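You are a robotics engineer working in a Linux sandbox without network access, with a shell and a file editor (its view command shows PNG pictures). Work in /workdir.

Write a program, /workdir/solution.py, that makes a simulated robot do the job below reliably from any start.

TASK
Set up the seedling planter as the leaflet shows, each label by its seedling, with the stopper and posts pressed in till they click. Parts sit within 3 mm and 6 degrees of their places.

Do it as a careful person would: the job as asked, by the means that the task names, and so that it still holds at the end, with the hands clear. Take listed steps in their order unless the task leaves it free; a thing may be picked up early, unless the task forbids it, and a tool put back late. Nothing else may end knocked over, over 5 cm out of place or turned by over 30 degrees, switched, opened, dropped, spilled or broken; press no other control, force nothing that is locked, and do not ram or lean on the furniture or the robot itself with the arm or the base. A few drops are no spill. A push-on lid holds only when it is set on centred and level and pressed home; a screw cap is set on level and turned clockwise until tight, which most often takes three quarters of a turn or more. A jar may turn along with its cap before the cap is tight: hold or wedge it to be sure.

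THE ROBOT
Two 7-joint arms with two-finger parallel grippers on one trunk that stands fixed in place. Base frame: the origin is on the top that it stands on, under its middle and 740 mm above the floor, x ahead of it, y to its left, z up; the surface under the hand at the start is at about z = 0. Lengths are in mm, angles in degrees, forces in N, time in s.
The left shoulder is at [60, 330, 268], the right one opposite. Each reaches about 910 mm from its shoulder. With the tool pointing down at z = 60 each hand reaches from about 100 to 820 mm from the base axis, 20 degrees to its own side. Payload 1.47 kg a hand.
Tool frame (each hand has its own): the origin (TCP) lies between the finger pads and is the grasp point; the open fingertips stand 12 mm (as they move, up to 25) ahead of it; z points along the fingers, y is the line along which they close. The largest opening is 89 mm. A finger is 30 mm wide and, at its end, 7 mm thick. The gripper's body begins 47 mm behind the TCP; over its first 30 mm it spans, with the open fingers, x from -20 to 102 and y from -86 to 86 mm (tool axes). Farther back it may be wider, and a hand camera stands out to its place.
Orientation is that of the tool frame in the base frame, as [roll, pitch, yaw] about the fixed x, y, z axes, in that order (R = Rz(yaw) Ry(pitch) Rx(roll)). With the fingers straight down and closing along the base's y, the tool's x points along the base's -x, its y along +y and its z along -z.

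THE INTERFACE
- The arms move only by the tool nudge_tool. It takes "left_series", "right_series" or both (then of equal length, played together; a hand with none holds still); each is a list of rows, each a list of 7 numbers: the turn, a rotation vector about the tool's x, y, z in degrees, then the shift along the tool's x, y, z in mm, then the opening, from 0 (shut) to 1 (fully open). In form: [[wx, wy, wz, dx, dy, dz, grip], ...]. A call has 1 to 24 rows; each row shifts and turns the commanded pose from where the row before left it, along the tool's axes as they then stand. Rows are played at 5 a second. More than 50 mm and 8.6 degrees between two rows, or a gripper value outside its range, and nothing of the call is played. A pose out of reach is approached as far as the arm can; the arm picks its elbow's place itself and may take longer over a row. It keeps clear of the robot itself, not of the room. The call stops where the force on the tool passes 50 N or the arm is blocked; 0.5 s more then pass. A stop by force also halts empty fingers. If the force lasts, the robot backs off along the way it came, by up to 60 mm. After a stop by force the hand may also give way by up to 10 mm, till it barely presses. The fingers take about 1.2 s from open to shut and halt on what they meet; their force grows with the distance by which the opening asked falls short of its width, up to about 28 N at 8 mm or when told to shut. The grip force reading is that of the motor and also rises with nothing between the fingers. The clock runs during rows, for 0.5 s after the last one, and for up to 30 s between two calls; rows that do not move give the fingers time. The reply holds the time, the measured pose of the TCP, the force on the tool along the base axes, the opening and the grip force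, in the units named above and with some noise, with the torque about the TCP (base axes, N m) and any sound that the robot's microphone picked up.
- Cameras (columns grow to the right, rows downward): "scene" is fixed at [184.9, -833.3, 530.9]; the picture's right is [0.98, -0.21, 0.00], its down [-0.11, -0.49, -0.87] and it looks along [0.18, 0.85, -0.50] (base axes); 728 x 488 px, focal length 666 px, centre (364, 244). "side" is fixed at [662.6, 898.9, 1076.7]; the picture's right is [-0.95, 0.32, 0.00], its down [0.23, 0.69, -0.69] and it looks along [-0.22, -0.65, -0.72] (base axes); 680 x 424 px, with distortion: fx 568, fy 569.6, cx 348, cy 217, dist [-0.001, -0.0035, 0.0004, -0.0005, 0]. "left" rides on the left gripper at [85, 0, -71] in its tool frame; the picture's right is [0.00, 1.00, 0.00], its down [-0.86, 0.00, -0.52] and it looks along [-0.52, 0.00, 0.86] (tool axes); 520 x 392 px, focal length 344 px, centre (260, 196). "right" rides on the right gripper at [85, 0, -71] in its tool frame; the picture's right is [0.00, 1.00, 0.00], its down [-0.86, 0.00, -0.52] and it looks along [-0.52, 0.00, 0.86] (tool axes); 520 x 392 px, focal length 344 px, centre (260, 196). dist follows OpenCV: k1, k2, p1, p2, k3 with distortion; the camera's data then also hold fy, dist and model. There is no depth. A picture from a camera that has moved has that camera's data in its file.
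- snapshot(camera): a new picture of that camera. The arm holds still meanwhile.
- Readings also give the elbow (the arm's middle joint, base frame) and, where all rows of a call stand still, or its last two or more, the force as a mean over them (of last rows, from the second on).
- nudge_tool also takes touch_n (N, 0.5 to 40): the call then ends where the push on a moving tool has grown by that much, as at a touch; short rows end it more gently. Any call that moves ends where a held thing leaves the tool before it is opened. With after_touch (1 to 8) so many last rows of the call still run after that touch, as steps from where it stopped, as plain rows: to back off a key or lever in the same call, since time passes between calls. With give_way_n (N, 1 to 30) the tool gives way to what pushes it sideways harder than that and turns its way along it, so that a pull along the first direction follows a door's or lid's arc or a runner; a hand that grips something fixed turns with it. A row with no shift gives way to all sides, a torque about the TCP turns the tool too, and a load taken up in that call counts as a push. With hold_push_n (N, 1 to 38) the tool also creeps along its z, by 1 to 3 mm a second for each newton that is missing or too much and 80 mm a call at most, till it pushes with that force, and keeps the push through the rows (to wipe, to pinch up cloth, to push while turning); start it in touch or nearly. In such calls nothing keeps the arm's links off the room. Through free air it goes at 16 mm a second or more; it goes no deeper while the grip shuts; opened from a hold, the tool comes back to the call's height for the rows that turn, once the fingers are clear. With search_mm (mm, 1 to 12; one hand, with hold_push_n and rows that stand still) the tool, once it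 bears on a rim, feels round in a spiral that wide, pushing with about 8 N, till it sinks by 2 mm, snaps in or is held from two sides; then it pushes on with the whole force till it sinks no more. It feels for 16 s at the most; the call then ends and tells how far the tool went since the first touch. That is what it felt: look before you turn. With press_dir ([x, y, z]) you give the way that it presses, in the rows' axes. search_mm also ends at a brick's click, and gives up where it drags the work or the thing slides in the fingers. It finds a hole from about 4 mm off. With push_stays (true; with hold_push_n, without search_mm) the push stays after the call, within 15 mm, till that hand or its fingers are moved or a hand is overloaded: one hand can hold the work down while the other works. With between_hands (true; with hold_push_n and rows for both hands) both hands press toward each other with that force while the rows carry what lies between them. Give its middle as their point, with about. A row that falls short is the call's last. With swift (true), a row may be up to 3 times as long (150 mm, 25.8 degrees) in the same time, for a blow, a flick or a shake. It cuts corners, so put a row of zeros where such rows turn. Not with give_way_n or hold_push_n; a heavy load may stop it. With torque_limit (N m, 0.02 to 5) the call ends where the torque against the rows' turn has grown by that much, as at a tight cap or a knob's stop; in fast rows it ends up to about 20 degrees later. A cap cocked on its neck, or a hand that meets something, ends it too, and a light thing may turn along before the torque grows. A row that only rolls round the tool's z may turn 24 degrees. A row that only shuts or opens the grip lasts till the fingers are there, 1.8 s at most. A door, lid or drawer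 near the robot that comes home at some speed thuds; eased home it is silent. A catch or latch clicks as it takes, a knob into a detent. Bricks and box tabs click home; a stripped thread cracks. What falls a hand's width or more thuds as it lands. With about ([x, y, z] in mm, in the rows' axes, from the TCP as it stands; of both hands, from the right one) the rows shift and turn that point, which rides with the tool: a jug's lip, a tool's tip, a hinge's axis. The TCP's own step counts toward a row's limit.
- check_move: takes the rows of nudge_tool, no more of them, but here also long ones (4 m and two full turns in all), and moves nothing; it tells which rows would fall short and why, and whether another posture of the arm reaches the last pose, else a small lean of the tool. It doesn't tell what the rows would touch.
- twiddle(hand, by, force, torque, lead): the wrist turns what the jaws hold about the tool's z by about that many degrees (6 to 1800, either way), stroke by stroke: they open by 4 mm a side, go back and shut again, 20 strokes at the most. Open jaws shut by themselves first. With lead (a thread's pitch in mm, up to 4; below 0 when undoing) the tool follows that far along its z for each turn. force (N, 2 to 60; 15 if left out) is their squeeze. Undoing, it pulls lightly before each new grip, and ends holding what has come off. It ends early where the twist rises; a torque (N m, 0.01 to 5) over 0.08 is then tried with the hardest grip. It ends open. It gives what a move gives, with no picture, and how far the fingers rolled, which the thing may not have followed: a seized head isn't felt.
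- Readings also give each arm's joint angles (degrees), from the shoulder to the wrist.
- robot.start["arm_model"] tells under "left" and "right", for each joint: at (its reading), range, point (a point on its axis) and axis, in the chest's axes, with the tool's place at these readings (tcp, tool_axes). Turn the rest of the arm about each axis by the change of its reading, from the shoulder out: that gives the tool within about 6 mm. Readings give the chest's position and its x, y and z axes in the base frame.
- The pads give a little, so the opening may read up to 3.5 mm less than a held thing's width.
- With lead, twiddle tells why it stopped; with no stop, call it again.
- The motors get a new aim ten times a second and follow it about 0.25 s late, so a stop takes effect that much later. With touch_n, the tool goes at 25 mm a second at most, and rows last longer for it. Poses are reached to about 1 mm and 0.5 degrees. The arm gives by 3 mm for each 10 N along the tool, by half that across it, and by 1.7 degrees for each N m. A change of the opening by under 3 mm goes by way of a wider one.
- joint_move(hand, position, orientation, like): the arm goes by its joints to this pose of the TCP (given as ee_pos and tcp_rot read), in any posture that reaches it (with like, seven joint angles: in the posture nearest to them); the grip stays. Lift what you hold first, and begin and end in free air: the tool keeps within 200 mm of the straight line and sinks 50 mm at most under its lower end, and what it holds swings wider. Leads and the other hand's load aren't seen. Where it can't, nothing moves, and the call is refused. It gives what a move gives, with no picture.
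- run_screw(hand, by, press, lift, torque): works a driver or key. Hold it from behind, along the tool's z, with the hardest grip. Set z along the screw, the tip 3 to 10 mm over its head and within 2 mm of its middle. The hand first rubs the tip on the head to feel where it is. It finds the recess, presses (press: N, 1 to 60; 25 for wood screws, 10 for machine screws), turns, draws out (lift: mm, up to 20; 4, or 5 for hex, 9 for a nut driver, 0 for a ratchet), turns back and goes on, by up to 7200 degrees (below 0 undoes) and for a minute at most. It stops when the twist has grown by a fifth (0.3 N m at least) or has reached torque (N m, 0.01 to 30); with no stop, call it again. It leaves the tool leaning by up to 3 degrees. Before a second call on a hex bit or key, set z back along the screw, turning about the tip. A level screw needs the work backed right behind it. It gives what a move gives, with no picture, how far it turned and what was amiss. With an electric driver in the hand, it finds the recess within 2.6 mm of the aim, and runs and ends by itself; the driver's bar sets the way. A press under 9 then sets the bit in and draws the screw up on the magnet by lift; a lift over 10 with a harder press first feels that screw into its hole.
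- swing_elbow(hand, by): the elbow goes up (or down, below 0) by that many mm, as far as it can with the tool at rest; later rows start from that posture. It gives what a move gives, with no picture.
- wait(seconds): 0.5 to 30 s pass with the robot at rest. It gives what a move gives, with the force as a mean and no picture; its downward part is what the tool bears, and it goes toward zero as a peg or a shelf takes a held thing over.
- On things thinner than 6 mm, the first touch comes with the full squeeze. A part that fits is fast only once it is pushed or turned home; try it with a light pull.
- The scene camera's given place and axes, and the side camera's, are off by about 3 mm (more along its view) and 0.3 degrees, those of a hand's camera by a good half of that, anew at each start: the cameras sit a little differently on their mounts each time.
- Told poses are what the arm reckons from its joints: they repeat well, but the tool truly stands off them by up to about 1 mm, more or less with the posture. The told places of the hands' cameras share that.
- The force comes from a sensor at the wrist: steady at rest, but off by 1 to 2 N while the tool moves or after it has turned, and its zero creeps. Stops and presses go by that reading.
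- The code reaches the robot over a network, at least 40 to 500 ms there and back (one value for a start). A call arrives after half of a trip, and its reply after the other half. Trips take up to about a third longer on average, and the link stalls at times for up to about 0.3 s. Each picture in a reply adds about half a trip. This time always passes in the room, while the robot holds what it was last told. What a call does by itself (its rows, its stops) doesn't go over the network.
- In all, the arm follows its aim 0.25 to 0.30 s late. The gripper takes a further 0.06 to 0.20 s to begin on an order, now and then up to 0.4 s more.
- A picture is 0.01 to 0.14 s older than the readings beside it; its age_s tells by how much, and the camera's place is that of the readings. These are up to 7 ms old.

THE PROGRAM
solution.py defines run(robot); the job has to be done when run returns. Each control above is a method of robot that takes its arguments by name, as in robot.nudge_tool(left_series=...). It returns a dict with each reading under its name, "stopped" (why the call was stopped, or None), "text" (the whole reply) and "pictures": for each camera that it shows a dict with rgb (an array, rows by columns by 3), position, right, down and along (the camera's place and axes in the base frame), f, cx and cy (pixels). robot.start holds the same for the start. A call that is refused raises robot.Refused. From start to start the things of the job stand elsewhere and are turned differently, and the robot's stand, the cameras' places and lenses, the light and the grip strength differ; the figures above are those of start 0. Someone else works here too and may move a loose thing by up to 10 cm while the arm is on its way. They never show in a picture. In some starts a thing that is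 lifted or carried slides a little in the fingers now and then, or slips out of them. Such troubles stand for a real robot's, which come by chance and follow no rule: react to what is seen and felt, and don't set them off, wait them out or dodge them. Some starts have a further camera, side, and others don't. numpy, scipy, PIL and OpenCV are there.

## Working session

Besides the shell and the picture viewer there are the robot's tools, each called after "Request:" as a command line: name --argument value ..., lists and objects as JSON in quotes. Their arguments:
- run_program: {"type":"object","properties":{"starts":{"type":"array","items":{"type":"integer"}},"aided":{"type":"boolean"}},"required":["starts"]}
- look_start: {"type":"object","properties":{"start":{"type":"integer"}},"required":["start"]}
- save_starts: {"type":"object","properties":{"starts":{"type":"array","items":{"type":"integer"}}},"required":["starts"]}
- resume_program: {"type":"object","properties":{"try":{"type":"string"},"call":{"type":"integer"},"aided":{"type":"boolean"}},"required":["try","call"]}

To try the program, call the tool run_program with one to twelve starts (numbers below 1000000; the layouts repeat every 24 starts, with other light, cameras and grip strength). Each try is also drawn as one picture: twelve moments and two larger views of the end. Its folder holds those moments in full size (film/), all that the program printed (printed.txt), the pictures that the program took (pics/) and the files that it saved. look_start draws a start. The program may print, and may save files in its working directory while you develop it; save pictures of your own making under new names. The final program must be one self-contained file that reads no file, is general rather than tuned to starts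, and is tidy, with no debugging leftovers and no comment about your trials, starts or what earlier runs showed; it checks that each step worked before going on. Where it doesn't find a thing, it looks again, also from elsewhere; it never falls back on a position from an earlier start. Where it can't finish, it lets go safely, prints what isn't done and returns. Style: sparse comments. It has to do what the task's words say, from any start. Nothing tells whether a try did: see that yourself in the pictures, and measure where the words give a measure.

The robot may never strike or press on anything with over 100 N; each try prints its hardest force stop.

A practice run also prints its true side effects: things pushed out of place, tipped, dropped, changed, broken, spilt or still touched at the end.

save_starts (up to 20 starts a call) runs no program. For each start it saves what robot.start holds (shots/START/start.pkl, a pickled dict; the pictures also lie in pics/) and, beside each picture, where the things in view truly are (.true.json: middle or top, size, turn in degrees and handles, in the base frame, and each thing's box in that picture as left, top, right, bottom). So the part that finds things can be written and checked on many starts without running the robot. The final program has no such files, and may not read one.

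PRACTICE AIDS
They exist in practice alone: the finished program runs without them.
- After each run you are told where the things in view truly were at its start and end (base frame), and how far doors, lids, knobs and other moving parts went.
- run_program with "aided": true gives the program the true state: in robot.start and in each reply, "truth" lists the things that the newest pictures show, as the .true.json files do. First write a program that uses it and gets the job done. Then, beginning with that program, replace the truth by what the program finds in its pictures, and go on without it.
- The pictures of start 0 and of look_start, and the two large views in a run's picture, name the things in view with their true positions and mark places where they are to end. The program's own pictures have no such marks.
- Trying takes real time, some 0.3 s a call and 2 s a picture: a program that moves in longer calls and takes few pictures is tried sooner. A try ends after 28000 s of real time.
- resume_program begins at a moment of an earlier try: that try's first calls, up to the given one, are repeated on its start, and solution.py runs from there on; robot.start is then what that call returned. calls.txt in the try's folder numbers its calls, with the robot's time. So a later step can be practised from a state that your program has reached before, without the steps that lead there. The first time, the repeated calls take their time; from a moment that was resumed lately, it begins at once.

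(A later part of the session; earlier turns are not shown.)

```bash
cd /workdir && cat src/00_geometry.py src/20_motion.py
```

```text
"""Sets up the seedling planter: deck, stopper, net cups, seedlings, labels, posts, light bar."""
import collections
import contextlib
import itertools
import re
import warnings

import cv2
import numpy as np
from scipy.ndimage import gaussian_filter
from scipy.optimize import least_squares
from scipy.spatial.transform import Rotation

UP = np.array([0.0, 0.0, 1.0])


class Trouble(Exception):
    """A step did not work."""


class NoWay(Trouble):
    """An arm cannot get to a pose."""


class Lost(Trouble):
    """A thing has to be looked for."""

    def __init__(self, thing, why="is not where it was"):
        super().__init__(f"the {thing.name} {why}")
        self.thing = thing


class Hopeless(Exception):
    """The job cannot be finished."""


# ---------------------------------------------------------------- poses (4 x 4, mm and degrees)

def shift(x=0.0, y=0.0, z=0.0):
    pose = np.eye(4)
    pose[:3, 3] = x, y, z
    return pose


def turn(x=0.0, y=0.0, z=0.0):
    pose = np.eye(4)
    pose[:3, :3] = cv2.Rodrigues(np.radians([x, y, z]))[0]
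    return pose


def nudged(changes):
    """Poses from rows of a shift and a rotation vector."""
    poses = np.zeros(changes.shape[:-1] + (4, 4)) + np.eye(4)
    poses[..., :3, 3] = changes[..., :3]
    poses[..., :3, :3] = Rotation.from_rotvec(changes[..., 3:], degrees=True).as_matrix()
    return poses


def upright(x, y, z, yaw=0.0):
    return shift(x, y, z) @ turn(z=yaw)


def pointing_down(point, yaw, pitch=0.0):
    return shift(*point) @ turn(z=yaw) @ np.diag([1.0, -1, -1, 1]) @ turn(y=pitch)


def inverse(pose):
    return np.linalg.inv(pose)


def apply(pose, points):
    return np.asarray(points, float) @ pose[:3, :3].T + pose[:3, 3]


def place_of(pose):
    return pose[:3, 3].copy()


def yaw_of(pose):
    return np.degrees(np.arctan2(pose[1, 0], pose[0, 0]))


def tilt_of(pose):
    return np.degrees(np.arccos(np.clip(pose[2, 2], -1, 1)))


def turn_of(pose):
    return Rotation.from_matrix(pose[..., :3, :3]).as_rotvec(degrees=True)


def wrap(angle):
    return (angle + 180) % 360 - 180


def length(vector):
    return np.linalg.norm(vector, axis=-1)


def unit(vector):
    return vector / (length(vector)[..., None] + 1e-9)


def grid(*axes):
    return np.array(list(itertools.product(*axes)), float)


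def plane(xs, ys, z):
    return np.stack(np.meshgrid(xs, ys, float(z)), -1)[:, :, 0]


class Solid:
    """A box whose edges along z are rounded; fully rounded, it is a cylinder."""

    def __init__(self, low, high, rounding=0.0, pose=np.eye(4)):
        self.low, self.high = np.array(low, float), np.array(high, float)
        self.rounding, self.pose = rounding, pose

    def at(self, pose):
        return Solid(self.low, self.high, self.rounding, pose @ self.pose)

    def distance(self, points):
        local = (points - self.pose[:3, 3]) @ self.pose[:3, :3]
        out = abs(local - (self.low + self.high) / 2) - (self.high - self.low) / 2
        x, y, z = out[..., 0] + self.rounding, out[..., 1] + self.rounding, out[..., 2]
        flat = np.hypot(np.maximum(x, 0), np.maximum(y, 0)) + np.minimum(np.maximum(x, y), 0) - self.rounding
        return np.hypot(np.maximum(flat, 0), np.maximum(z, 0)) + np.minimum(np.maximum(flat, z), 0)

    def hides(self, points, eye, margin=0.0):
        return self.met_at(points, eye, margin) < 0.999

    def met_at(self, points, eye, margin=0.0):
        """Where the rays from eye through the points meet it, as multiples of the way to the points."""
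        half = (self.high - self.low) / 2 + margin
        start = (eye - self.pose[:3, 3]) @ self.pose[:3, :3] - (self.low + self.high) / 2
        way = (points - eye) @ self.pose[:3, :3] + 1e-9
        enter, leave = (-start / way - half / abs(way)).max(-1), (-start / way + half / abs(way)).min(-1)
        if self.rounding:
            speed = length(way[..., :2]) ** 2
            middle = -way[..., :2] @ start[:2] / speed
            span = np.sqrt(np.maximum(middle ** 2 - (start[:2] @ start[:2] - half[0] ** 2) / speed, 0))
            enter, leave = np.maximum(enter, middle - span), np.minimum(leave, middle + span)
        return np.where(np.maximum(enter, 0) < leave, enter, np.inf)

    def corners(self):
        r = self.rounding
        inner = grid(*zip(self.low + [r, r, 0], self.high - [r, r, 0]))
        angles = np.radians(np.arange(0, 360, 15 if r else 360))
        rim = r * np.c_[np.cos(angles), np.sin(angles), 0 * angles]
        return apply(self.pose, np.unique((inner[:, None] + rim).reshape(-1, 3), axis=0))

    def points(self, spacing):
        axes = [np.linspace(a, b, int(np.ceil((b - a) / spacing)) + 1) for a, b in zip(self.low, self.high)]
        inner = apply(self.pose, grid(*axes))
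        axis = apply(self.pose, grid(*[[c] for c in (self.low + self.high)[:2] / 2], axes[2]))
        return np.vstack([inner[self.distance(inner) < 0.1], axis, self.corners()[::3 if self.rounding else 1]])


def cylinder(radius, low, high, x=0.0, y=0.0):
    return Solid([x - radius, y - radius, low], [x + radius, y + radius, high], radius)


def block(half_x, half_y, low, high, x=0.0, y=0.0):
    return Solid([x - half_x, y - half_y, low], [x + half_x, y + half_y, high])


def clearance(centres, radii, solids, limit=80.0):
    """The least gap between sets of balls (..., n, 3) and the solids."""
    gap = np.full(centres.shape[:-2], limit)
    for solid in solids:
        gap = np.minimum(gap, (solid.distance(centres) - radii).min(-1))
    return gap
# ---------------------------------------------------------------- moving

TRAVEL_HEIGHTS = 0, 170, 220, 280, 350, 420, 490
SIDESTEPS = (0, 0), (70, 0), (70, 70), (70, -70), (150, 0), (0, 70), (0, -70), (-70, 0)


class Body:
    """The robot's calls, with the latest readings and a count of the clicks heard."""

    def __init__(self, robot):
        self.robot, self.reading, self.clicks = robot, robot.start, 0
        self.hands = right, left = Hand(self, "right", -1), Hand(self, "left", 1)
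        left.other, right.other = right, left

    def call(self, control, **arguments):
        self.reading = getattr(self.robot, control)(**arguments)
        self.clicks += bool(re.search(r"heard:.*(snap|click)", self.reading["text"]))
        for hand in self.hands:
            lag = inverse(hand.aim) @ hand.pose
            if length(place_of(lag)) > 1.3 or length(turn_of(lag)) > 0.6:
                hand.aim = hand.pose
        for hand in self.hands:
            if hand.held and hand.opening < hand.width - min(5, hand.width / 2):
                raise Lost(hand.let_go(), "slipped out")
        return self.reading["stopped"]


class Hand:
    """One arm with its gripper and camera; aim and gap are what it was last told."""

    def __init__(self, body, name, side):
        self.body, self.name, self.side = body, name, side
        self.arm = Arm(body.reading["arm_model"][name], shift(*body.reading["chest position"]))
        self.camera = Camera()
        self.aim, self.gap, self.other = self.pose, self.opening, None
        self.held, self.hold, self.width = None, None, 0.0
        self.parking = pointing_down([70, 720 * side, 440], 88 * side)
        self.parked = self.arm.postures(self.parking[None], np.zeros(1))[0][0]
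        self.refused, self.way_back, self.bumps = [], [], 0

    def read(self, name):
        return np.array(self.body.reading[f"{self.name}_{name}"])

    @property
    def pose(self):
        pose = shift(*self.read("ee_pos") - self.camera.table * UP)
        pose[:3, :3] = Rotation.from_euler("xyz", self.read("tcp_rot"), degrees=True).as_matrix()
        return pose

    @property
    def joints(self):
        return self.read("joint angles")

    @property
    def opening(self):
        return float(self.read("opening").clip(0, FULL_GAP))

    @property
    def downward(self):
        return (-self.aim[2, :3]).tolist()

    def look(self):
        self.body.call("wait", seconds=0.5)
        picture = self.body.robot.snapshot(camera=self.name)["pictures"][self.name]
        return View(picture, self.pose, self.camera, self.opening)

    def play(self, steps, **options):
        """Plays steps (turn and shift in the tool's axes); returns why they stopped, if they did."""
        grip = float(np.clip(self.gap / FULL_GAP, 0, 1))
        for first in range(0, len(steps), 24):
            rows = [[*map(float, step), grip] for step in steps[first:first + 24]]
            for row in rows:
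                self.aim = self.aim @ shift(*row[3:6]) @ turn(*row[:3])
            try:
                stopped = self.body.call("nudge_tool", **{self.name + "_series": rows}, **options)
            except self.body.robot.Refused as refusal:
                stopped = str(refusal)
            if stopped:
                self.aim = self.pose
                return stopped
        return None

    def glide(self, target, stride=30.0, **options):
        spin, way = turn_of(inverse(self.aim) @ target), place_of(target) - place_of(self.aim)
        count = int(max(1, np.ceil(length(way) / stride), np.ceil(length(spin) / 6)))
        return self.play([[*(spin / count), *(way / count @ (self.aim @ turn(*(spin * i / count)))[:3, :3])]
                          for i in range(count)], **options)

    def move(self, target, stride=30.0, **options):
        stopped = self.glide(target, stride, **options)
        if stopped:
            raise Trouble(f"the {self.name} hand was stopped: {stopped}")

    def settle(self, target, way=-UP):
        """Creeps up to a pose along a way, working off the arm's dead band; returns the aim that gives the pose."""
        aim = target
        for left in (8, 6, 4, 2, 0):
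            self.move(shift(*-left * way) @ aim, 12)
            self.body.call("wait", seconds=0.5)
            off, twist = place_of(target) - place_of(self.pose), turn_of(inverse(self.pose) @ target)
            off -= way * (off @ way)
            if length(off) < 0.3 and length(twist) < 0.35:
                break
            aim = shift(*0.8 * off) @ aim @ turn(*0.5 * twist)
        return aim

    def set_gap(self, gap):
        self.gap = gap
        self.play([[0] * 6])

    def grasp(self, thing, width):
        self.set_gap(0)
        if abs(self.opening - width) > min(3.5, width / 2):
            self.set_gap(max(self.opening, width) + 12)
            raise Lost(thing, "is not between the fingers")
        thing.rest_on(self)
        self.held, self.hold, self.width = thing, thing.local, width

    def let_go(self, host=None):
        thing, self.held, self.aim = self.held, None, self.pose
        if thing.host is self:
            thing.rest_on(host)
        self.set_gap(self.opening + 11)
        return thing

    def press(self, force, **manner):
        self.play([[0] * 6] * 6, hold_push_n=force, press_dir=self.downward, **manner or {"give_way_n": 3})
        self.aim = self.pose

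    def outline(self, joints, gap=None):
        """Centres and radii of the balls of the arm, the hand and, unless a gap is given, its load."""
        tool = hand_balls(self.opening if gap is None else gap)
        if gap is None and self.held:
            tool = np.vstack([tool, np.pad(apply(self.held.local, self.held.kind.points), ((0, 0), (0, 1)))])
        poses = self.arm.pose(joints)
        centres = tool[:, :3] @ np.swapaxes(poses[..., :3, :3], -1, -2) + poses[..., None, :3, 3]
        return np.concatenate([self.arm.balls(joints), centres], -2), np.r_[self.arm.ball_radius, tool[:, 3]]

    def self_clearance(self, centres, radii, other_outline):
        """The gap to the wall, the stand, the arm's own foot and upper arm, and (with a margin) the other arm."""
        tool = len(self.arm.ball_radius)
        gap = np.minimum(clearance(centres, radii, [WALL, SILL, *STAND, *self.other.arm.column]),
                         clearance(centres[..., tool:, :], radii[tool:], self.arm.column))
        own = length(centres[..., tool:, None, :] - centres[..., None, :4, :]) - radii[tool:, None] - radii[:4]
        theirs, their_radii = other_outline
        apart = length(centres[..., None, :] - theirs) - 1.35 * (radii[:, None] + their_radii)
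        apart += 30 * (radii[:, None] + their_radii < 20)
        return np.minimum(gap, np.minimum(own.min((-1, -2)) + 15, apart.min((-1, -2))))

    def room(self, joints, solids):
        """For each posture, the gap to the solids or to the robot itself."""
        centres, radii = self.outline(joints)
        return np.minimum(clearance(centres[..., 3:, :], radii[3:], solids),
                          self.self_clearance(centres, radii, self.other.outline(self.other.joints)) + 10)

    def posture_for(self, pose, solids):
        swivels = np.array([0.0, -30, 30, -60, 60])
        joints, reached = self.arm.postures(np.array([pose] * len(swivels)), swivels)
        good = np.flatnonzero(reached & (self.room(joints, solids) > 15))
        return joints[good[0]] if len(good) else None

    def raised(self, joints, height, aside):
        pose = self.arm.pose(joints)
        way = *aside, max(height - pose[2, 3], 0)
        if length(way) < 15:
            return []
        lifted, reached = self.arm.reach((shift(*way) @ pose)[None], joints[None])
        return [lifted[0]] if reached[0] and self.arm.slack(lifted[0]) > 1 else []

    def routes(self, goal, solids):
        """Ways through joint space to the goal that keep clear of everything; short ones first, tight ones last."""
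        start, tight = self.joints, []
        least = self.room(np.array([start, goal]), solids).min()
        wanted = min(25.0, least - 0.2 * abs(least) - 1)
        middle = (start + goal) / 2
        middle[:6] = middle[0] + middle[2], -12, 0, 100, 0, 90
        ways = itertools.product(TRAVEL_HEIGHTS, SIDESTEPS, ([], [middle], self.way_back))
        for height, aside, detour in sorted(ways, key=lambda way: way[0] + 4 * length(way[1]) + 450 * len(way[2])):
            stops = [start, *self.raised(start, height, aside), *detour, *self.raised(goal, height, aside), goal]
            legs = [(a, b, abs(b - a)) for a, b in zip(stops, stops[1:])]
            room = min(self.room(np.linspace(a, b, int(span.max() / 3) + 2), solids).min() for a, b, span in legs)
            route = [stop for a, b, span in legs for stop in np.linspace(a, b, int(span[:6].max() / 65) + 2)[1:]]
            if room >= wanted:
                yield route
            elif room > 6:
                tight.append((room, route))
        yield from (route for _, route in sorted(tight, key=lambda way: -way[0]))

    def swing(self, pose, joints):
        with warnings.catch_warnings(record=True):
            angles = Rotation.from_matrix(pose[:3, :3]).as_euler("xyz", degrees=True)
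        position = place_of(pose) + self.camera.table * UP
        stopped = self.body.call("joint_move", hand=self.name, position=position.tolist(),
                                 orientation=angles.tolist(), like=joints.tolist())
        self.aim = self.pose
        return stopped

    def follow(self, route, pose):
        """Goes along a route to a pose and returns whether it got there; it draws back from what stops it."""
        for stop in route:
            before = self.pose, self.joints
            if self.swing(pose if stop is route[-1] else self.arm.pose(stop), stop):
                self.bumps += 1
                self.swing(*before)
                if self.bumps > 2:
                    raise Hopeless(f"something keeps blocking the {self.name} arm")
                return False
        return True

    def travel(self, pose, solids, joints=None):
        """Goes through free air to a pose."""
        joints = self.posture_for(pose, solids) if joints is None else joints
        if joints is None:
            raise NoWay(f"the {self.name} hand has no room at {place_of(pose).round()}")
        for skipped in (0, 4, 9):
            route = next(itertools.islice(self.routes(joints, solids), skipped, None), None)
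            if route is None:
                break
            self.way_back = [*route[::-1], self.joints]
            with contextlib.suppress(self.body.robot.Refused):
                if self.follow(route, pose):
                    return
        self.refused.append(joints)
        raise NoWay(f"the {self.name} arm finds no way to {place_of(pose).round()}")

    def park(self, solids):
        if abs(self.joints - self.parked).max() > 15:
            self.travel(self.parking, solids, self.parked)
```

```bash
cd /workdir && cat src/30_parts.py src/60_planning.py
```

```text
# ---------------------------------------------------------------- the kit

ALONG_PIECE = np.linspace(0.07, 0.93, 7)


def line(start, end, girth=0.0):
    """An edge as short pieces of points (x, y, z, girth); with a girth, the outline of a rod about it."""
    start, end = np.array([*start, girth]), np.array([*end, girth])
    count = int(np.ceil(np.sqrt(length(end - start) / 3)))
    return start + (end - start) * (np.arange(count)[:, None] + ALONG_PIECE)[..., None] / count


def rod(radius, low, high):
    return np.vstack([line((0, 0, low), (0, 0, high), side * radius) for side in (1, -1)])


def ring(radius, z, x=0.0, y=0.0):
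    count = 8 if radius < 7 else 12 if radius < 15 else 16
    angle = (np.arange(count)[:, None] + ALONG_PIECE) * 2 * np.pi / count
    return np.stack([x + radius * np.cos(angle), y + radius * np.sin(angle), z + 0 * angle, 0 * angle], -1)


def oblong(half_x, half_y, z, x=0.0, y=0.0, corner=0.0):
    a, b = half_x - corner, half_y - corner
    return np.vstack([line((x - a, y + side * half_y, z), (x + a, y + side * half_y, z)) for side in (1, -1)]
                     + [line((x + side * half_x, y - b, z), (x + side * half_x, y + b, z)) for side in (1, -1)])


Grip = collections.namedtuple("Grip", "tool width cost")


def grips_from_above(z, width, xs=(0,), y=0, yaws=(0,)):
    """Tool poses in a part's frame with the fingertips at z; a leaning finger gets as deep with its lower corner."""
    grips = []
    for pitch, x, yaw in itertools.product((0, -15, 15, -30, 30), xs, yaws):
        corner = -15 * np.sign(pitch)
        lean = pointing_down([corner * (1 - abs(pitch) / 50), 0, 0], 0, pitch)
        tool = upright(x, y, z, yaw) @ lean @ shift(-corner, 0, -fingertip(width))
        grips.append(Grip(tool, width, abs(pitch) / 2 + abs(x) / 3))
    return grips


def rolled(angle, grips):
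    return [grip._replace(tool=turn(x=angle) @ grip.tool) for grip in grips]


def grips_from_below(z, width, xs=(0,), y=0, yaws=(0,)):
    return rolled(180, grips_from_above(-z, width, xs, -y, yaws))


def grips_across(zs, width, reach, pitches=(-90, 90), yaws=(0,)):
    """Tool poses whose fingertips cross the part's axis at the heights zs and reach that far beyond it."""
    return [Grip(pointing_down([0, 0, z], yaw, pitch) @ shift(z=reach - fingertip(width)), width, 6 * (pitch > 0))
            for z, pitch, yaw in itertools.product(zs, pitches, yaws)]


def grips_by_the_ends(height, reach):
    return [Grip(shift(z=height / 2) @ turn(x=side) @ shift(x, 0, reach - fingertip(height)), height, 5 + abs(x))
            for side in (90, -90) for x in (0, -10, 10)]


class Kind:
    """A part's shape, with its origin under its middle.

    body: the solids that show its colour; turns: how it may be turned in its seat; depth: how far it goes into it;
    rests: the tilts at which it lies still. It is set with grips, passed to the other hand with handles, and got
    out of a tight spot with holds.
    """

    def __init__(self, solids, edges, body=None, turns=(0,), depth=0.0, rests=(0,), grips=(), handles=(), holds=()):
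        self.solids, self.edges, self.body = solids, edges and np.vstack(edges), body or solids
        self.turns, self.depth, self.rests = turns, depth, rests
        self.grips, self.handles, self.holds = grips, handles, [*grips, *handles, *holds]
        self.round = len(turns) > 2
        self.points = np.vstack([solid.points(20) for solid in solids])
        self.height = self.points[:, 2].max()
        self.middle = UP * self.height / 2
        self.radius = length(self.points - self.middle).max()

    def resting(self, attitude):
        """The pose, turned like attitude, that stands on the origin."""
        pose = shift(*-apply(attitude, self.middle)) @ attitude
        return shift(z=-apply(pose, self.points)[:, 2].min()) @ pose

    def visible_edges(self, pose, view, solids):
        eye = apply(inverse(pose), place_of(view.pose))
        toward, girth = eye * [1, 1, 0] / length(eye[:2]), self.edges[..., 3:]
        near = np.minimum(abs(girth) / length(eye[:2]), 1)
        outward = abs(girth) * near * toward + girth * np.sqrt(1 - near ** 2) * np.cross(UP, toward)
        pieces = self.edges[..., :3] + outward
        probes = pieces[:, ::3]
        seen = view.sees(apply(pose, probes), solids) & (near[:, ::3, 0] < 0.7)
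        for solid in self.solids:
            seen &= ~solid.hides(probes + 2 * unit(eye - probes), eye, -0.2)
        return apply(pose, pieces[seen.all(1)])


ANY_WAY, EITHER_WAY, ALL_ROUND = range(0, 360, 15), (0, 180), range(-180, 180, 30)
BEDS = {"basil": -97, "radish": -22, "squash": 53}
ENDS, OFF_CENTRE = (157, -157), (-45, 45)

TROUGH = Kind(
    [*(block(142, 2, 0, 65, y=y) for y in (-53, 53)), *(block(15, 58, 0, 76, x) for x in ENDS)],
    [*(oblong(15, 58, 76, x, corner=5) for x in ENDS), *(ring(5.05, 75.4, x) for x in ENDS),
     *(line((-140, y, z), (140, y, z)) for y, z in ((-55, 0.8), (55, 0.8), (-56, 65), (56, 65)))],
    body=[block(142, 55, 0, 65), *(block(15, 58, 0, 76, x) for x in ENDS)])
DECK = Kind(
    [block(141, 50, 0, 10), block(125, 7, 10, 22, y=-38)],
    [oblong(141, 50, 9.9, corner=5), oblong(140.5, 49.5, 0.5, corner=5), oblong(125, 7, 22, y=-38, corner=3),
     *(ring(8.7, z, 114, 12) for z in (0, 9.5)), *(ring(22.25, z, x, 12) for x in BEDS.values() for z in (0, 9.5)),
     *(oblong(5.15, 2.1, 21.7, x, -38) for x in BEDS.values())],
    body=[block(141, 50, 0, 10)], depth=18, rests=(0, 188),
    grips=grips_from_above(11.5, 14, (0, -25, 25), -38, EITHER_WAY),
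    handles=grips_from_below(8.5, 45.5, [BEDS["radish"]], -27.25, EITHER_WAY)
    + rolled(90, grips_from_above(25, 22, OFF_CENTRE, 11, EITHER_WAY))
    + rolled(-90, grips_from_above(25, 10, [15], -5, EITHER_WAY)),
    holds=grips_from_above(13, 14, (-80, -50, 50, 80), -38, EITHER_WAY))
STOPPER = Kind(
    [cylinder(8, 0, 9), cylinder(12.8, 9, 21), cylinder(11, 21, 23)],
    [ring(8, 1), ring(12.8, 9), ring(12.8, 21), ring(11, 23), rod(12.8, 9, 21), rod(8, 1, 9)],
    turns=ANY_WAY, depth=9, rests=(0, 180, 90), grips=grips_from_above(11, 26),
    handles=grips_from_below(6.5, 16) + grips_across([-8], 16, 9), holds=grips_by_the_ends(23, 6))
CUP = Kind(
    [cylinder(18.5, 0, 3), cylinder(21.7, 3, 40), cylinder(26.35, 40, 52)],
    [ring(26.3, 52), ring(26.35, 40.2), ring(18.4, 52), ring(21.7, 3), rod(26.35, 40, 52), rod(21.7, 3, 40)],
    turns=ANY_WAY, depth=40, rests=(0, 180, 83), grips=grips_from_above(42, 52),
    handles=grips_from_below(25, 43) + grips_across([18], 43, 14),
    holds=grips_across([46], 52, 7, ALL_ROUND) + grips_by_the_ends(52, 5))
SEEDLING = Kind(
    [cylinder(15.8, 0, 65), cylinder(15.8, 76, 87)],
    [ring(15.7, 65), ring(14.3, 65.5), ring(15.3, 1), rod(15.75, 1, 65)],
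    body=[cylinder(15.8, 0, 65)], turns=ANY_WAY, depth=48, rests=(0, 90), grips=grips_from_above(50.5, 32),
    handles=grips_across([24], 32, 12) + grips_from_below(20, 32),
    holds=grips_across((10, 32, 55), 32, 7, ALL_ROUND) + grips_across([32], 32, 3))
LABEL = Kind(
    [block(5, 2, 0, 11), block(20, 2, 11, 37)],
    [oblong(19.9, 2, 36.7), oblong(19.8, 2, 11), oblong(4.9, 1.9, 0),
     *(line((x, y, 11), (x, y, 37)) for x in (-19.8, 19.8) for y in (-2, 2)),
     *(line((x, y, 0), (x, y, 11)) for x in (-4.9, 4.9) for y in (-1.9, 1.9))],
    depth=11, rests=(90, -90), grips=grips_from_above(17, 4, yaws=EITHER_WAY),
    handles=grips_across([21], 40, 0, yaws=(90, -90)) + grips_from_below(11, 4, yaws=EITHER_WAY),
    holds=grips_across([24], 4, -6, ALL_ROUND, EITHER_WAY) + grips_across((12, 24, 36), 40, 0, ALL_ROUND, (90, -90))
    + [Grip(turn(z=yaw) @ grip.tool, 37, 5) for grip in grips_by_the_ends(37, 0) for yaw in EITHER_WAY])
POST = Kind(
    [cylinder(4.9, 0, 12), cylinder(7.9, 12, 162), cylinder(4.9, 162, 174)],
    [rod(7.9, 12, 162), ring(7.9, 12), ring(7.9, 162), ring(3.7, 174), rod(4.9, 162, 173), ring(4.9, 1),
     rod(4.9, 1, 12)],
    turns=ANY_WAY, depth=12, rests=(90,), grips=grips_from_above(130, 16),
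    handles=grips_across((95, 70), 16, 6.5) + grips_from_below(44, 16),
    holds=grips_across((25, 55, 87, 119, 149), 16, 4, ALL_ROUND))
BAR = Kind(
    [block(135, 18, 0, 2.5), block(172, 22, 2.5, 18.5)],
    [*(oblong(172, 22, z, corner=10) for z in (2.9, 18.1)), *(ring(5.05, z, x) for x in ENDS for z in (2.5, 18.5)),
     *(oblong(125, 1.5, 18.9, y=y) for y in (-12, -4, 4, 12))],
    turns=EITHER_WAY, depth=12, rests=(0, 180, 90), grips=grips_from_above(4, 44, (0, -25, 25), yaws=EITHER_WAY),
    handles=grips_from_below(16, 44, OFF_CENTRE, 0, EITHER_WAY)
    + rolled(90, grips_from_above(11, 16, OFF_CENTRE, 10.5, EITHER_WAY)),
    holds=grips_from_above(6, 44, (-75, -50, 50, 75), yaws=EITHER_WAY))
LABEL_HOLDER = Kind([block(110, 20, 0, 18)], [oblong(110, 20, z, corner=5) for z in (0, 18)], turns=EITHER_WAY)
POST_HOLDER = Kind([block(90, 30, 0, 20)], [*(oblong(90, 30, z, corner=5) for z in (0, 20)), ring(9.3, 19.6, -65)])
LEAFLET = Kind(
    [Solid([-210, 0, -4], [210, 325, 0], pose=shift(0, -96, 3) @ turn(x=54)), block(205, 88, 0, 20, y=8),
     block(205, 60, 0, 96, y=36)],
    [*(line((-210, y, z), (210, y, z)) for y, z in ((-96, 3), (95, 266))),
     *(line((x, -96, 3), (x, 95, 266)) for x in (-210, 210))])
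CLICKING, WIDE = (STOPPER, POST), (DECK, BAR)


class Thing:
    """One part; its pose is kept against its host: the thing or the hand that carries it."""

    def __init__(self, name, kind, colour, base=None, seat=None):
        self.name, self.kind, self.colour = name, kind, colour
        self.base, self.seat = base, seat
        self.host = self.local = self.taken_from = None
        self.fallen = False

    @property
    def pose(self):
        return self.local if self.host is None else self.host.pose @ self.local

    @pose.setter
    def pose(self, pose):
        self.local = pose if self.host is None else inverse(self.host.pose) @ pose

    @property
    def goal(self):
        return self.base.pose @ self.seat

    def rest_on(self, host):
        pose, self.host = self.pose, host
        self.pose = pose

    def carries(self, other):
        return other.host is self or (isinstance(other.host, Thing) and self.carries(other.host))

    def solids(self):
        return [solid.at(self.pose) for solid in self.kind.solids]

    def is_seated(self):
        kind, off = self.kind, inverse(self.goal) @ self.pose
        aside, high = apply(off, kind.middle)[:2], (apply(off, kind.points) - kind.points)[:, 2]
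        turned = abs(wrap(yaw_of(off) - np.array(kind.turns))).min()
        return length(aside) < 3 and abs(high).max() < 3 and tilt_of(off) < 5 and turned < 8


def solids_of(things):
    return [solid for thing in things for solid in thing.solids()]
# ---------------------------------------------------------------- choosing hands, grips and places

CARRYING_HEIGHT, STAND_OFF = 110, 80
MEETING_PLACES = np.array([(420, 0, 230), (450, 0, 330), (400, -120, 330), (400, 120, 330), (480, 0, 430)])
Stance = collections.namedtuple("Stance", "cost hand grip tool lift joints room")


def looking_at(point, distance, yaw, pitch):
    pose = pointing_down([0, 0, 0], yaw, pitch)
    return shift(*(point - apply(pose @ CAMERA_MOUNT, [0, 0, distance]))) @ pose


def cheapest(choices):
    return min(filter(None, choices), key=lambda choice: choice[0], default=None)


def stance_at(hand, kind, pose, grip, solids, leans=(0,)):
    """The way to hold a part at a pose, and to come down on it, that leaves the most room; None if there is none."""
    arm = hand.arm
    pivots = [(lean, shift(0, -np.sign(lean) * grip.width / 2, -fingertip(grip.width))) for lean in leans]
    tools = np.array([pose @ turn(z=angle) @ grip.tool @ inverse(pivot) @ turn(x=lean) @ pivot
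                      for angle in kind.turns for lean, pivot in pivots])
    balls = hand_balls(grip.width + 8)
    lowest = (tools[:, 2, :3] @ balls[:, :3].T - balls[:, 3]).min(1) + tools[:, 2, 3]
    tools, lowest = (part[(tools[:, 2, 2] < -0.68) & (lowest > 0.2)] for part in (tools, lowest))
    if not len(tools):
        return None
    ways = UP - tools[:, 2:3, 1] * tools[:, :3, 1]
    height = max(kind.depth + 50, CARRYING_HEIGHT + kind.radius / 6 - apply(pose, kind.points)[:, 2].min())
    lifts = nudged(np.c_[height * ways / ways[:, 2:], 0 * ways])
    path = np.array([tools + (lifts @ tools - tools) * share for share in (0, 0.1, 0.25, 0.5, 0.75, 1)])
    centres, radii = balls[:, :3] @ np.swapaxes(path[..., :3, :3], -1, -2) + path[..., None, :3, 3], balls[:, 3]
    tall = [solid for solid in solids if solid.corners()[:, 2].max() > lowest.min()]
    fingers = clearance(centres[:, :, radii == 0], 0, tall).min(0)
    sight = np.linspace((lifts @ tools @ CAMERA_MOUNT)[:, :3, 3], tools[:, :3, 3] - 15 * UP, 12, axis=1)
    awkward = (20 / (abs(fingers) + 0.5) + 2 * (clearance(sight, 0, tall) < 5)
               + 60 * abs(tools[:, 2, 1]) + 20 * (1 + tools[:, 2, 2]))
    if not (fingers > 1).any():
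        return None
    which, swivels = grid(np.flatnonzero(fingers > 1), (0, -35, 35, -70, 70)).astype(int).T
    tools, lifts = tools[which], lifts[which]
    above, reached = arm.postures(lifts @ tools, swivels)
    down, arrived = arm.reach(tools, above)
    centres, radii = hand.outline(np.linspace(down, above, 4), grip.width + 10)
    bulk = clearance(centres[:, :, radii > 0], radii[radii > 0], [TABLE, *solids]).min(0)
    itself = hand.self_clearance(centres[::3], radii, hand.other.outline(hand.other.parked, FULL_GAP)).min(0)
    stretch = length((lifts @ tools)[:, :3, 3] - 250 * tools[:, :3, 2] - arm.shoulder)
    cost = (awkward[which] + 60 / (abs(bulk) + 2) + 120 / (abs(itself) + 2) + 30 / (abs(arm.slack(down)) + 1)
            + abs(swivels) / 40 + (above[:, 6] / 150) ** 2 + (stretch - 560).clip(0) / 40 + reluctance(hand, above))
    cost[~(reached & arrived & (bulk > 3) & (itself > 5) & (arm.slack(down) > 3))] = np.inf
    best = cost.argmin()
    if np.isinf(cost[best]):
        return None
    room = min(fingers[which[best]], bulk[best])
    return Stance(cost[best] + grip.cost / 2, hand, grip, tools[best], lifts[best], above[best], room)


def reluctance(hand, postures):
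    """A cost for postures like those that the robot has refused."""
    places = hand.arm.pose(postures)[..., :3, 3]
    return sum(100 * (abs(postures - joints).max(-1) < 25)
               + 30 * (length(places - place_of(hand.arm.pose(joints))) < 70) for joints in hand.refused)


def plan_carry(hands, kind, pose, goal, solids):
    """The stances for taking and for setting a part, of different hands where one cannot do both; or None."""
    plan, leans = None, (0, -10, 10) if kind in WIDE else (0,)
    for grip, hand in itertools.product(kind.grips, hands):
        if not plan or plan[0] > 6 + grip.cost:
            take = stance_at(hand, kind, pose, grip, solids, leans)
            leave = take and stance_at(hand, kind, goal, grip, solids)
            plan = cheapest([plan, leave and (take.cost + leave.cost, take, leave)])
    for hand in hands if not plan or plan[0] > 40 else ():
        take = cheapest(stance_at(hand, kind, pose, grip, solids, leans) for grip in kind.handles)
        leave = take and cheapest(stance_at(hand.other, kind, goal, grip, solids) for grip in kind.grips)
        plan = cheapest([plan, leave and (take.cost + leave.cost + 20, take, leave)])
    return plan and plan[1:]


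def plan_rescue(hands, kind, pose, solids):
    """A stance that only gets a part out of a tight spot; or None."""
    return cheapest(stance_at(hand, kind, pose, grip, solids, (0,) if kind.round else (0, -12, 12))
                    for grip, hand in itertools.product(kind.holds, hands))


def plan_drag(hands, thing, solids, footprints):
    """A stance with the shut fingertips on top of a part, or None, and the way that leads the part into the open."""
    points = apply(thing.pose, thing.kind.points)
    sky = apply(thing.pose, thing.kind.middle) + 300 * UP
    top = sky - UP * min(solid.met_at(sky - UP, sky) for solid in thing.solids())
    tools = [upright(*top, yaw) @ grip.tool for yaw in range(0, 360, 30) for grip in grips_from_above(0, 0)]
    stance = cheapest(stance_at(hand, thing.kind, thing.pose, Grip(inverse(thing.pose) @ tool, 0, 0), solids)
                      for tool, hand in itertools.product(tools, hands))
    ways = np.array([apply(turn(z=yaw), [35, 0, 0]) for yaw in range(0, 360, 15)])
    return stance, ways[sum(clearance(points + share * ways[:, None], 0, footprints) for share in (0.3, 1)).argmax()]


def clear_places(hand, solids, footprints):
    """Poses on the table for what a hand holds, each with its stance and how far it has to drop; the best first."""
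    thing, kind = hand.held, hand.held.kind
    grip = Grip(inverse(thing.local), hand.width, 0)
    spots = grid(range(200, 561, 40), range(-480, 481, 40), [0], range(0, 360, 45))
    toppling = turn(x=215) @ thing.local
    attitudes = [*(turn(x=tilt) for tilt in kind.rests), toppling if hand.width < 5 else thing.taken_from]
    hanging = min((pointing_down([0, 0, 0], 0, pitch) @ thing.local for pitch in (-30, 0, 30)),
                  key=lambda attitude: np.ptp(apply(attitude, kind.points)[:, 2]))
    for drop, attitude in [*itertools.product((1, 8, 20), attitudes), (20, hanging)]:
        poses = [upright(*spot) for spot in spots] @ kind.resting(attitude)
        room = clearance(np.array([apply(pose, kind.points) for pose in poses]), 0, footprints)
        cost = length(spots[:, :2] - [400, 60 * hand.side]) / 8 - room
        for _ in range(10):
            i = cost.argmin()
            cost += 25 * (length(spots[:, :2] - spots[i, :2]) < 100) + 100 * (length(spots - spots[i]) < 60)
            stance = room[i] > 5 and stance_at(hand, kind, shift(z=drop) @ poses[i], grip, solids)
            if stance:
                yield poses[i], stance, drop


def plan_meeting(giver, thing, grips, solids):
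    """Where the giver should offer what it holds, the taker's tool against that, and both arms' postures."""
    taker, kind, choices = giver.other, thing.kind, []
    takings = np.array([turn(z=angle) @ grip.tool for grip in grips for angle in kind.turns if angle % 90 == 0])
    for place, rise, spin in itertools.product(MEETING_PLACES, (90, 65, 40), range(0, 360, 45)):
        offered = shift(*place * [1, giver.side, 1]) @ turn(x=rise * giver.side) @ turn(z=spin)
        giving = offered @ inverse(thing.local)
        own = giver.posture_for(giving, solids)
        if own is None or giving[2, 2] > 0.27:
            continue
        theirs, their_radii = giver.outline(own, giver.opening + 10)
        waiting, reached = taker.arm.postures(offered @ takings @ shift(z=-STAND_OFF), np.zeros(len(takings)))
        closed, arrived = taker.arm.reach(offered @ takings, waiting)
        centres, radii = taker.outline(closed, grips[0].width + 16)
        girths = radii[:, None] + their_radii
        apart = (length(centres[:, :, None] - theirs) - girths)[:, girths > 0].min(1)
        room = np.minimum(clearance(*taker.outline(waiting, FULL_GAP), solids + STAND), apart)
        reached &= arrived & (taker.arm.slack(closed) > 4) & ((offered @ takings)[:, 2, 2] < 0.27)
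        for i in np.flatnonzero(reached & (room > 10)):
            cost = 300 / room[i] + place[2] / 50 + strain(giver, own) + strain(taker, waiting[i])
            choices.append((cost, giving, own, takings[i], waiting[i]))
    if not choices:
        raise NoWay("the hands cannot meet")
    return cheapest(choices)[1:]


def strain(hand, joints):
    bent = 60 / hand.arm.slack(joints) + max(joints[3] - 125, 0) / 2 + abs(joints[4:]).sum() / 100
    return bent + 10 * max(hand.arm.pose(joints)[2, 2], 0) + reluctance(hand, joints)


def vantages(hand, points, distance, pitch, solids):
    """Poses and postures that show the points best, each from another side."""
    screens, choices = finger_solids(hand.opening), []
    if hand.held:
        screens += [solid.at(hand.held.local) for solid in hand.held.kind.solids]
    for yaw, aside in itertools.product(range(0, 360, 30), (0, -130, 130) if hand.held else (0,)):
        pose = looking_at(points.mean(0), distance, yaw, pitch) @ shift(y=aside)
        joints = hand.posture_for(pose, solids)
        if joints is not None:
            local = apply(inverse(pose @ CAMERA_MOUNT), points)
            seen = (abs(local[:, :2]) < local[:, 2:] * [0.72, 0.54]).all(1)
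            for solid in [*(screen.at(pose) for screen in screens), *STAND, *hand.arm.column]:
                seen &= ~solid.hides(points, place_of(pose @ CAMERA_MOUNT))
            choices.append((abs(joints - hand.joints).max() / 2000 - seen.mean(), yaw, pose, joints))
    while choices:
        _, yaw, pose, joints = cheapest(choices)
        yield pose, joints
        choices = [choice for choice in choices if abs(wrap(choice[1] - yaw)) > 80]
```

```bash
cd /workdir && cat src/70_scene.py; cat sumr.sh; cat t_d.py; cat py
```

```text
# ---------------------------------------------------------------- keeping track of the table

WHOLE_TABLE, FAR_SIDE = ((-150, -850), (850, 850)), ((350, -850), (950, 850))
SWEEP = [(300, 640, 80, 31), (430, 430, 0, 31), (330, 150, -10, 0), (330, 130, -90, 31),
         (370, 170, -150, 0), (400, 400, -100, -10), (380, 380, 120, -10)]
SEARCH_SPOTS = grid((180, 470), (-480, -170, 170, 480), [0])
TOP_OF_PLANTER = 242


class Scene:
    def __init__(self, hands):
        self.hands = hands
        trough = Thing("trough", TROUGH, "clay")
        deck = Thing("deck", DECK, "white", trough, shift(z=58))
        stopper = Thing("stopper", STOPPER, "blue", deck, shift(114, 12, 1))
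        cups = [Thing("net cup", CUP, "black", deck, shift(x, 12, -30)) for x in BEDS.values()]
        seedlings = [Thing(f"{plant} seedling", SEEDLING, plant, cup, shift(z=4)) for plant, cup in zip(BEDS, cups)]
        self.labels = [Thing(f"{plant} label", LABEL, plant, deck, shift(x, -38, 11)) for plant, x in BEDS.items()]
        self.posts = [Thing("post", POST, "metal", trough, shift(x, 0, 64)) for x in ENDS]
        bar = Thing("light bar", BAR, "white", trough, shift(z=223.5))
        self.parts = [deck, stopper, *cups, *seedlings, *self.labels, *self.posts, bar]
        holders = Thing("label holder", LABEL_HOLDER, "wood"), Thing("post holder", POST_HOLDER, "wood")
        self.standing = [Thing("leaflet", LEAFLET, "white"), trough, deck, bar, *holders, stopper, *cups, *seedlings]
        self.fixtures = Thing("wall and arms", Kind([WALL, *hands[0].arm.column, *hands[1].arm.column], []), "white")
        self.fixtures.local = np.eye(4)

    def others(self, *but):
        return [thing for thing in self.standing + self.posts + self.labels
                if thing.local is not None and thing not in but and thing.host not in self.hands]

    def solids(self, *but):
        return solids_of(self.others(*but))

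    def footprints(self, *but):
        """What takes up room on the table."""
        trough = self.parts[0].base
        return self.solids(*but) + self.fixtures.solids() + STAND + [solid.at(trough.pose) for solid in TROUGH.body]

    def obstacles(self):
        """What a travelling arm keeps clear of; low things may have been moved anywhere."""
        all_known = all(thing.local is not None for thing in self.standing)
        return [TABLE.at(shift(z=CARRYING_HEIGHT - 20 if all_known else 190)), *self.solids()]

    def go(self, hand, pose, joints=None):
        hand.other.park(self.obstacles())
        hand.travel(pose, self.obstacles(), joints)

    def look(self, hand):
        view = hand.look()
        if hand.held:
            self.measure_load(hand, view)
            view.screens += hand.held.solids()
        return view

    def look_at(self, hand, points, distance, pitch, count):
        views = []
        hand.other.park(self.obstacles())
        for pose, joints in itertools.islice(vantages(hand, points, distance, pitch, self.obstacles()), count):
            with contextlib.suppress(NoWay):
                self.go(hand, pose, joints)
                views.append(self.look(hand))
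        return views

    def sweep(self, hand, lap):
        views = []
        for x, y, yaw, pitch in SWEEP:
            spot = x - 50 * lap, (y + 30 * lap) * hand.side, 0
            with contextlib.suppress(NoWay):
                self.go(hand, looking_at(spot, 520, (yaw + 35 * lap) * hand.side, pitch))
                views.append(self.look(hand))
        return views

    def survey(self):
        for lap in range(3):
            views = []
            for hand in self.hands:
                own = self.sweep(hand, lap)
                if lap == 0:
                    hand.camera.calibrate(own, (330, 300 * hand.side))
                views += own
            for thing in self.standing:
                self.find_standing(thing, views, FAR_SIDE if thing.kind is LEAFLET else WHOLE_TABLE)
            missing = [thing.name for thing in self.standing if thing.local is None]
            if not missing:
                return
        raise Trouble("not found: " + ", ".join(missing))

    def find_standing(self, thing, views, area):
        """Looks in the views for a thing that stands on the table; returns whether it was found."""
        others = [other for other in self.others(thing) if not thing.carries(other)]
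        kind, solids = thing.kind, solids_of(others)
        score, pose = search_standing(thing, views, area, others)
        if 0.5 < score < 0.78 and thing.local is None:
            views = self.look_over(apply(pose, kind.points), 330 + 0.7 * kind.radius) + views
            score, pose = search_standing(thing, views, area, others)
        if score < 0.78:
            return False
        if kind is TROUGH:
            forward = plate_is_in_front(pose, views, solids)
            if forward is None and thing.local is None:
                return False
            if not (pose[:3, 0] @ thing.pose[:3, 0] > 0 if forward is None else forward):
                pose = pose @ turn(z=180)
        if kind is LABEL_HOLDER and pose[0, 1] < 0:
            pose = pose @ turn(z=180)
        if thing.local is None and not self.fill_holder(thing, pose, views, solids):
            return False
        thing.host, thing.local = None, pose
        return True

    def fill_holder(self, holder, pose, views, solids):
        """Finds what stands in a holder; returns whether it is all there."""
        slots = {}
        if holder.kind is LABEL_HOLDER:
            faces = {x: apply(pose, grid(x + np.arange(-14, 15, 7), [0], (25, 31, 38))) for x in (-80, 0, 80)}
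            for label in self.labels:
                share, x = max((colour_share(label.colour, face, views, solids) or 0, x) for x, face in faces.items())
                slots[label] = share, shift(x, 0, 7)
        if holder.kind is POST_HOLDER:
            for post, x in zip(self.posts, (65, 0)):
                fit = fit_edges(POST, pose @ shift(x, 0, 8), views, (1, 1, 1, 0.5, 0.5, 0.1), solids)
                slots[post] = fit.share, shift(x, 0, 8)
        if any(share < 0.25 for share, _ in slots.values()):
            return False
        for thing, (_, local) in slots.items():
            thing.host, thing.local = holder, local
        return True

    def seek(self, thing):
        """Finds a thing that was moved or fell, and whatever else has left its place near it."""
        thing.pose = shift(z=min(TOP_OF_PLANTER - thing.pose[2, 3], 0)) @ thing.pose
        last = place_of(thing.pose) * [1, 1, 0]
        for spot in [last, *sorted(SEARCH_SPOTS, key=lambda spot: length(spot - last))]:
            views = self.look_over(spot + grid((-120, 0, 120), (-120, 0, 120), [20]), 440)
            area = spot[:2] - 280, spot[:2] + 280
            self.review([other for other in self.others() if other.carries(thing)], views)
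            if views and self.find_again(thing, views, area):
                return self.review(self.others(thing), views)
        raise Hopeless(f"the {thing.name} cannot be found")

    def look_over(self, points, distance):
        """Views of the points from three sides."""
        views = []
        hands = sorted(self.hands, key=lambda hand: length(hand.arm.shoulder - points.mean(0)) + 300 * bool(hand.held))
        for farther, hand in itertools.product((0, 60, 120), hands):
            if len(views) < 2:
                if not hand.held:
                    hand.set_gap(FULL_GAP)
                views += self.look_at(hand, points, distance + farther, 0 if hand.held else 8, 3)
        return views

    def review(self, things, views):
        for thing in things:
            fit = fit_edges(thing.kind, thing.pose, views, standing_spread(thing.kind, 1), self.solids(thing))
            if fit.shown > 12 and fit.share < 0.4:
                self.find_again(thing, views, (thing.pose[:2, 3] - 220, thing.pose[:2, 3] + 220))

    def find_again(self, thing, views, area):
        """Looks for a thing in the views, then from close by; returns whether it was found."""
        if thing not in self.parts:
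            return self.find_standing(thing, views, (area[0] - 100, area[1] + 100))
        kind, others = thing.kind, [self.fixtures, *(other for other in self.others(thing) if not thing.carries(other))]
        hunches = [part.goal for part in self.parts
                   if part.kind is kind and (part is thing or part.host is not part.base)]
        hunches += [pose for pose in (thing.taken_from, thing.pose) if pose is not None]
        askew = [thing.pose @ turn(*lean) for lean in grid((-6, 0, 6), (-6, 0, 6)) if kind is POST]
        wedged = [thing.goal @ shift(z=z) for z in range(10, kind.depth, 10)]
        score, pose = search_fallen(thing, views, area, others, hunches, askew + wedged)
        if score < 0.65:
            return False
        middle = apply(pose, kind.middle)[:2]
        views = self.look_over(apply(pose, kind.points), 240 + 0.7 * kind.radius) or views
        reach = kind.radius + 20
        score, pose = search_fallen(thing, views, (middle - reach, middle + reach), others, hunches, [pose])
        if score < 0.9:
            return False
        thing.host, thing.local, thing.fallen = None, pose, True
        if thing.is_seated():
            thing.rest_on(thing.base)
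        return True

    def measure(self, thing, views):
        """Refines the pose of a thing, and of what carries it, from close by."""
        kind, solids = thing.kind, self.solids(thing)
        if thing.host and kind is not DECK:
            self.measure(thing.host, views)
            fit = fit_edges(kind, thing.pose, views, (0.5, 0.5, 0.3, 0.5, 0.5, 1), self.solids(thing))
            if fit.share > 0.4:
                thing.pose = fit.pose
            return
        for sideways in (2, 8):
            spread = standing_spread(kind, sideways)
            if thing.fallen and not thing.host:
                spread = sideways / 2, sideways / 2, 0.5, 0.5, 0.5, spread[5]
            fit = fit_edges(kind, thing.pose, views, spread, solids)
            if fit.shown < 8 and sideways == 2:
                return
            if fit.share > (0.35 if kind is POST else 0.5) and fit.found >= 6:
                base = thing.host or thing
                base.pose = fit.pose @ inverse(thing.pose) @ base.pose
                return
        raise Lost(thing)

    def measure_load(self, hand, view):
        """Finds how a part sits in the fingers, in which it may have slid or swung; a label's swing does not show."""
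        thing, kind, pads = hand.held, hand.held.kind, view.tool @ shift(z=15)
        askew = np.degrees(abs(hand.hold[1, 2]) * length(hand.hold[1, :2]))
        loose = 2, 0.6, 5, 0.5 + 0.6 * askew, 0.5 if kind is LABEL else 6, 0.4

        def fitted(spread, swing=0):
            return fit_edges(kind, pads @ turn(y=swing) @ shift(z=-15) @ hand.hold, [view], spread, self.solids(), pads)

        steady, slid = fitted((0.6, 0.6, 0.6, 0.5, 0.5, 0.4)), fitted(loose)
        if max(steady.share, slid.share) < 0.5 and kind is not LABEL:
            slid = max((fitted(loose, swing) for swing in range(-36, 37, 6)), key=lambda fit: fit.found * fit.share)
        apart = length(apply(slid.pose, kind.points) - apply(steady.pose, kind.points)).max()
        margin = 0 if apart > 2.2 else 0.1
        has_slid = slid.found >= max(steady.found * (1 + margin), 6) and slid.share > max(steady.share + margin, 0.4)
        thing.local = inverse(view.tool) @ (slid if has_slid else steady).pose
        if has_slid:
            hand.hold = thing.local
#!/bin/bash
for d in runs/$1_*; do echo "$d snaps=$(grep -ac 'heard: snap' $d/printed.txt) thuds=$(grep -ac 'thud' $d/printed.txt) lean=$(grep -ac 'leant\|blocked' $d/printed.txt) $(grep -a 'set up\|Not done' $d/printed.txt)"; grep -a "^Setting\|^Stopping" $d/printed.txt | cut -c1-140; done
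from data import *
import json,types
def V(n,gap=14):
    f=f'runs/023_start193/pics/{n}_left.png'; pic=json.load(open(f[:-3]+'json')); pic['rgb']=cv2.imread(f)[:,:,::-1]
    C=shift(*pic['position']); C[:3,:3]=Rotation.from_matrix(np.array([pic['right'],pic['down'],pic['along']]).T).as_matrix()
    return View(pic,C@inverse(CAMERA_MOUNT),Camera(),gap)
if __name__=='__main__':
  v=V(148,32); f=fit_edges(DECK,upright(260,404,0,-1),[v,V(144,32)],standing_spread(DECK,2)); print(f.share,place_of(f.pose))
  g=min(DECK.grips,key=lambda g:length(turn_of(inverse(f.pose@g.tool)@v.tool))+length(place_of(f.pose@g.tool-v.tool)[:2])); hold=inverse(g.tool); print(g.cost,place_of(g.tool))
  for n in (157,162,166,170,185,188,202,215,232,249,253):
    v=V(n); pads=v.tool@shift(z=15); out=[]
    for swing in range(-36,37,6):
        F=fit_edges(DECK,pads@turn(y=swing)@shift(z=-15)@hold,[v],(2,.6,5,.5,6,.4),(),pads); d=shift(z=-15)@inverse(v.tool)@F.pose@inverse(hold)@shift(z=15)
        out.append((round(F.found*F.share,1),swing,int(F.found),F.shown,place_of(d).round(1).tolist(),turn_of(d).round(1).tolist()))
    print(n,place_of(v.tool).round(1),'tilt',round(180-tilt_of(v.tool),1)); [print('   ',o) for o in sorted(out)[::-1][:3]]
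#!/bin/bash
cd /workdir; rm -f v/a.png; OMP_NUM_THREADS=1 PYTHONPATH=/workdir:$PYTHONPATH exec python3 "$@"
```

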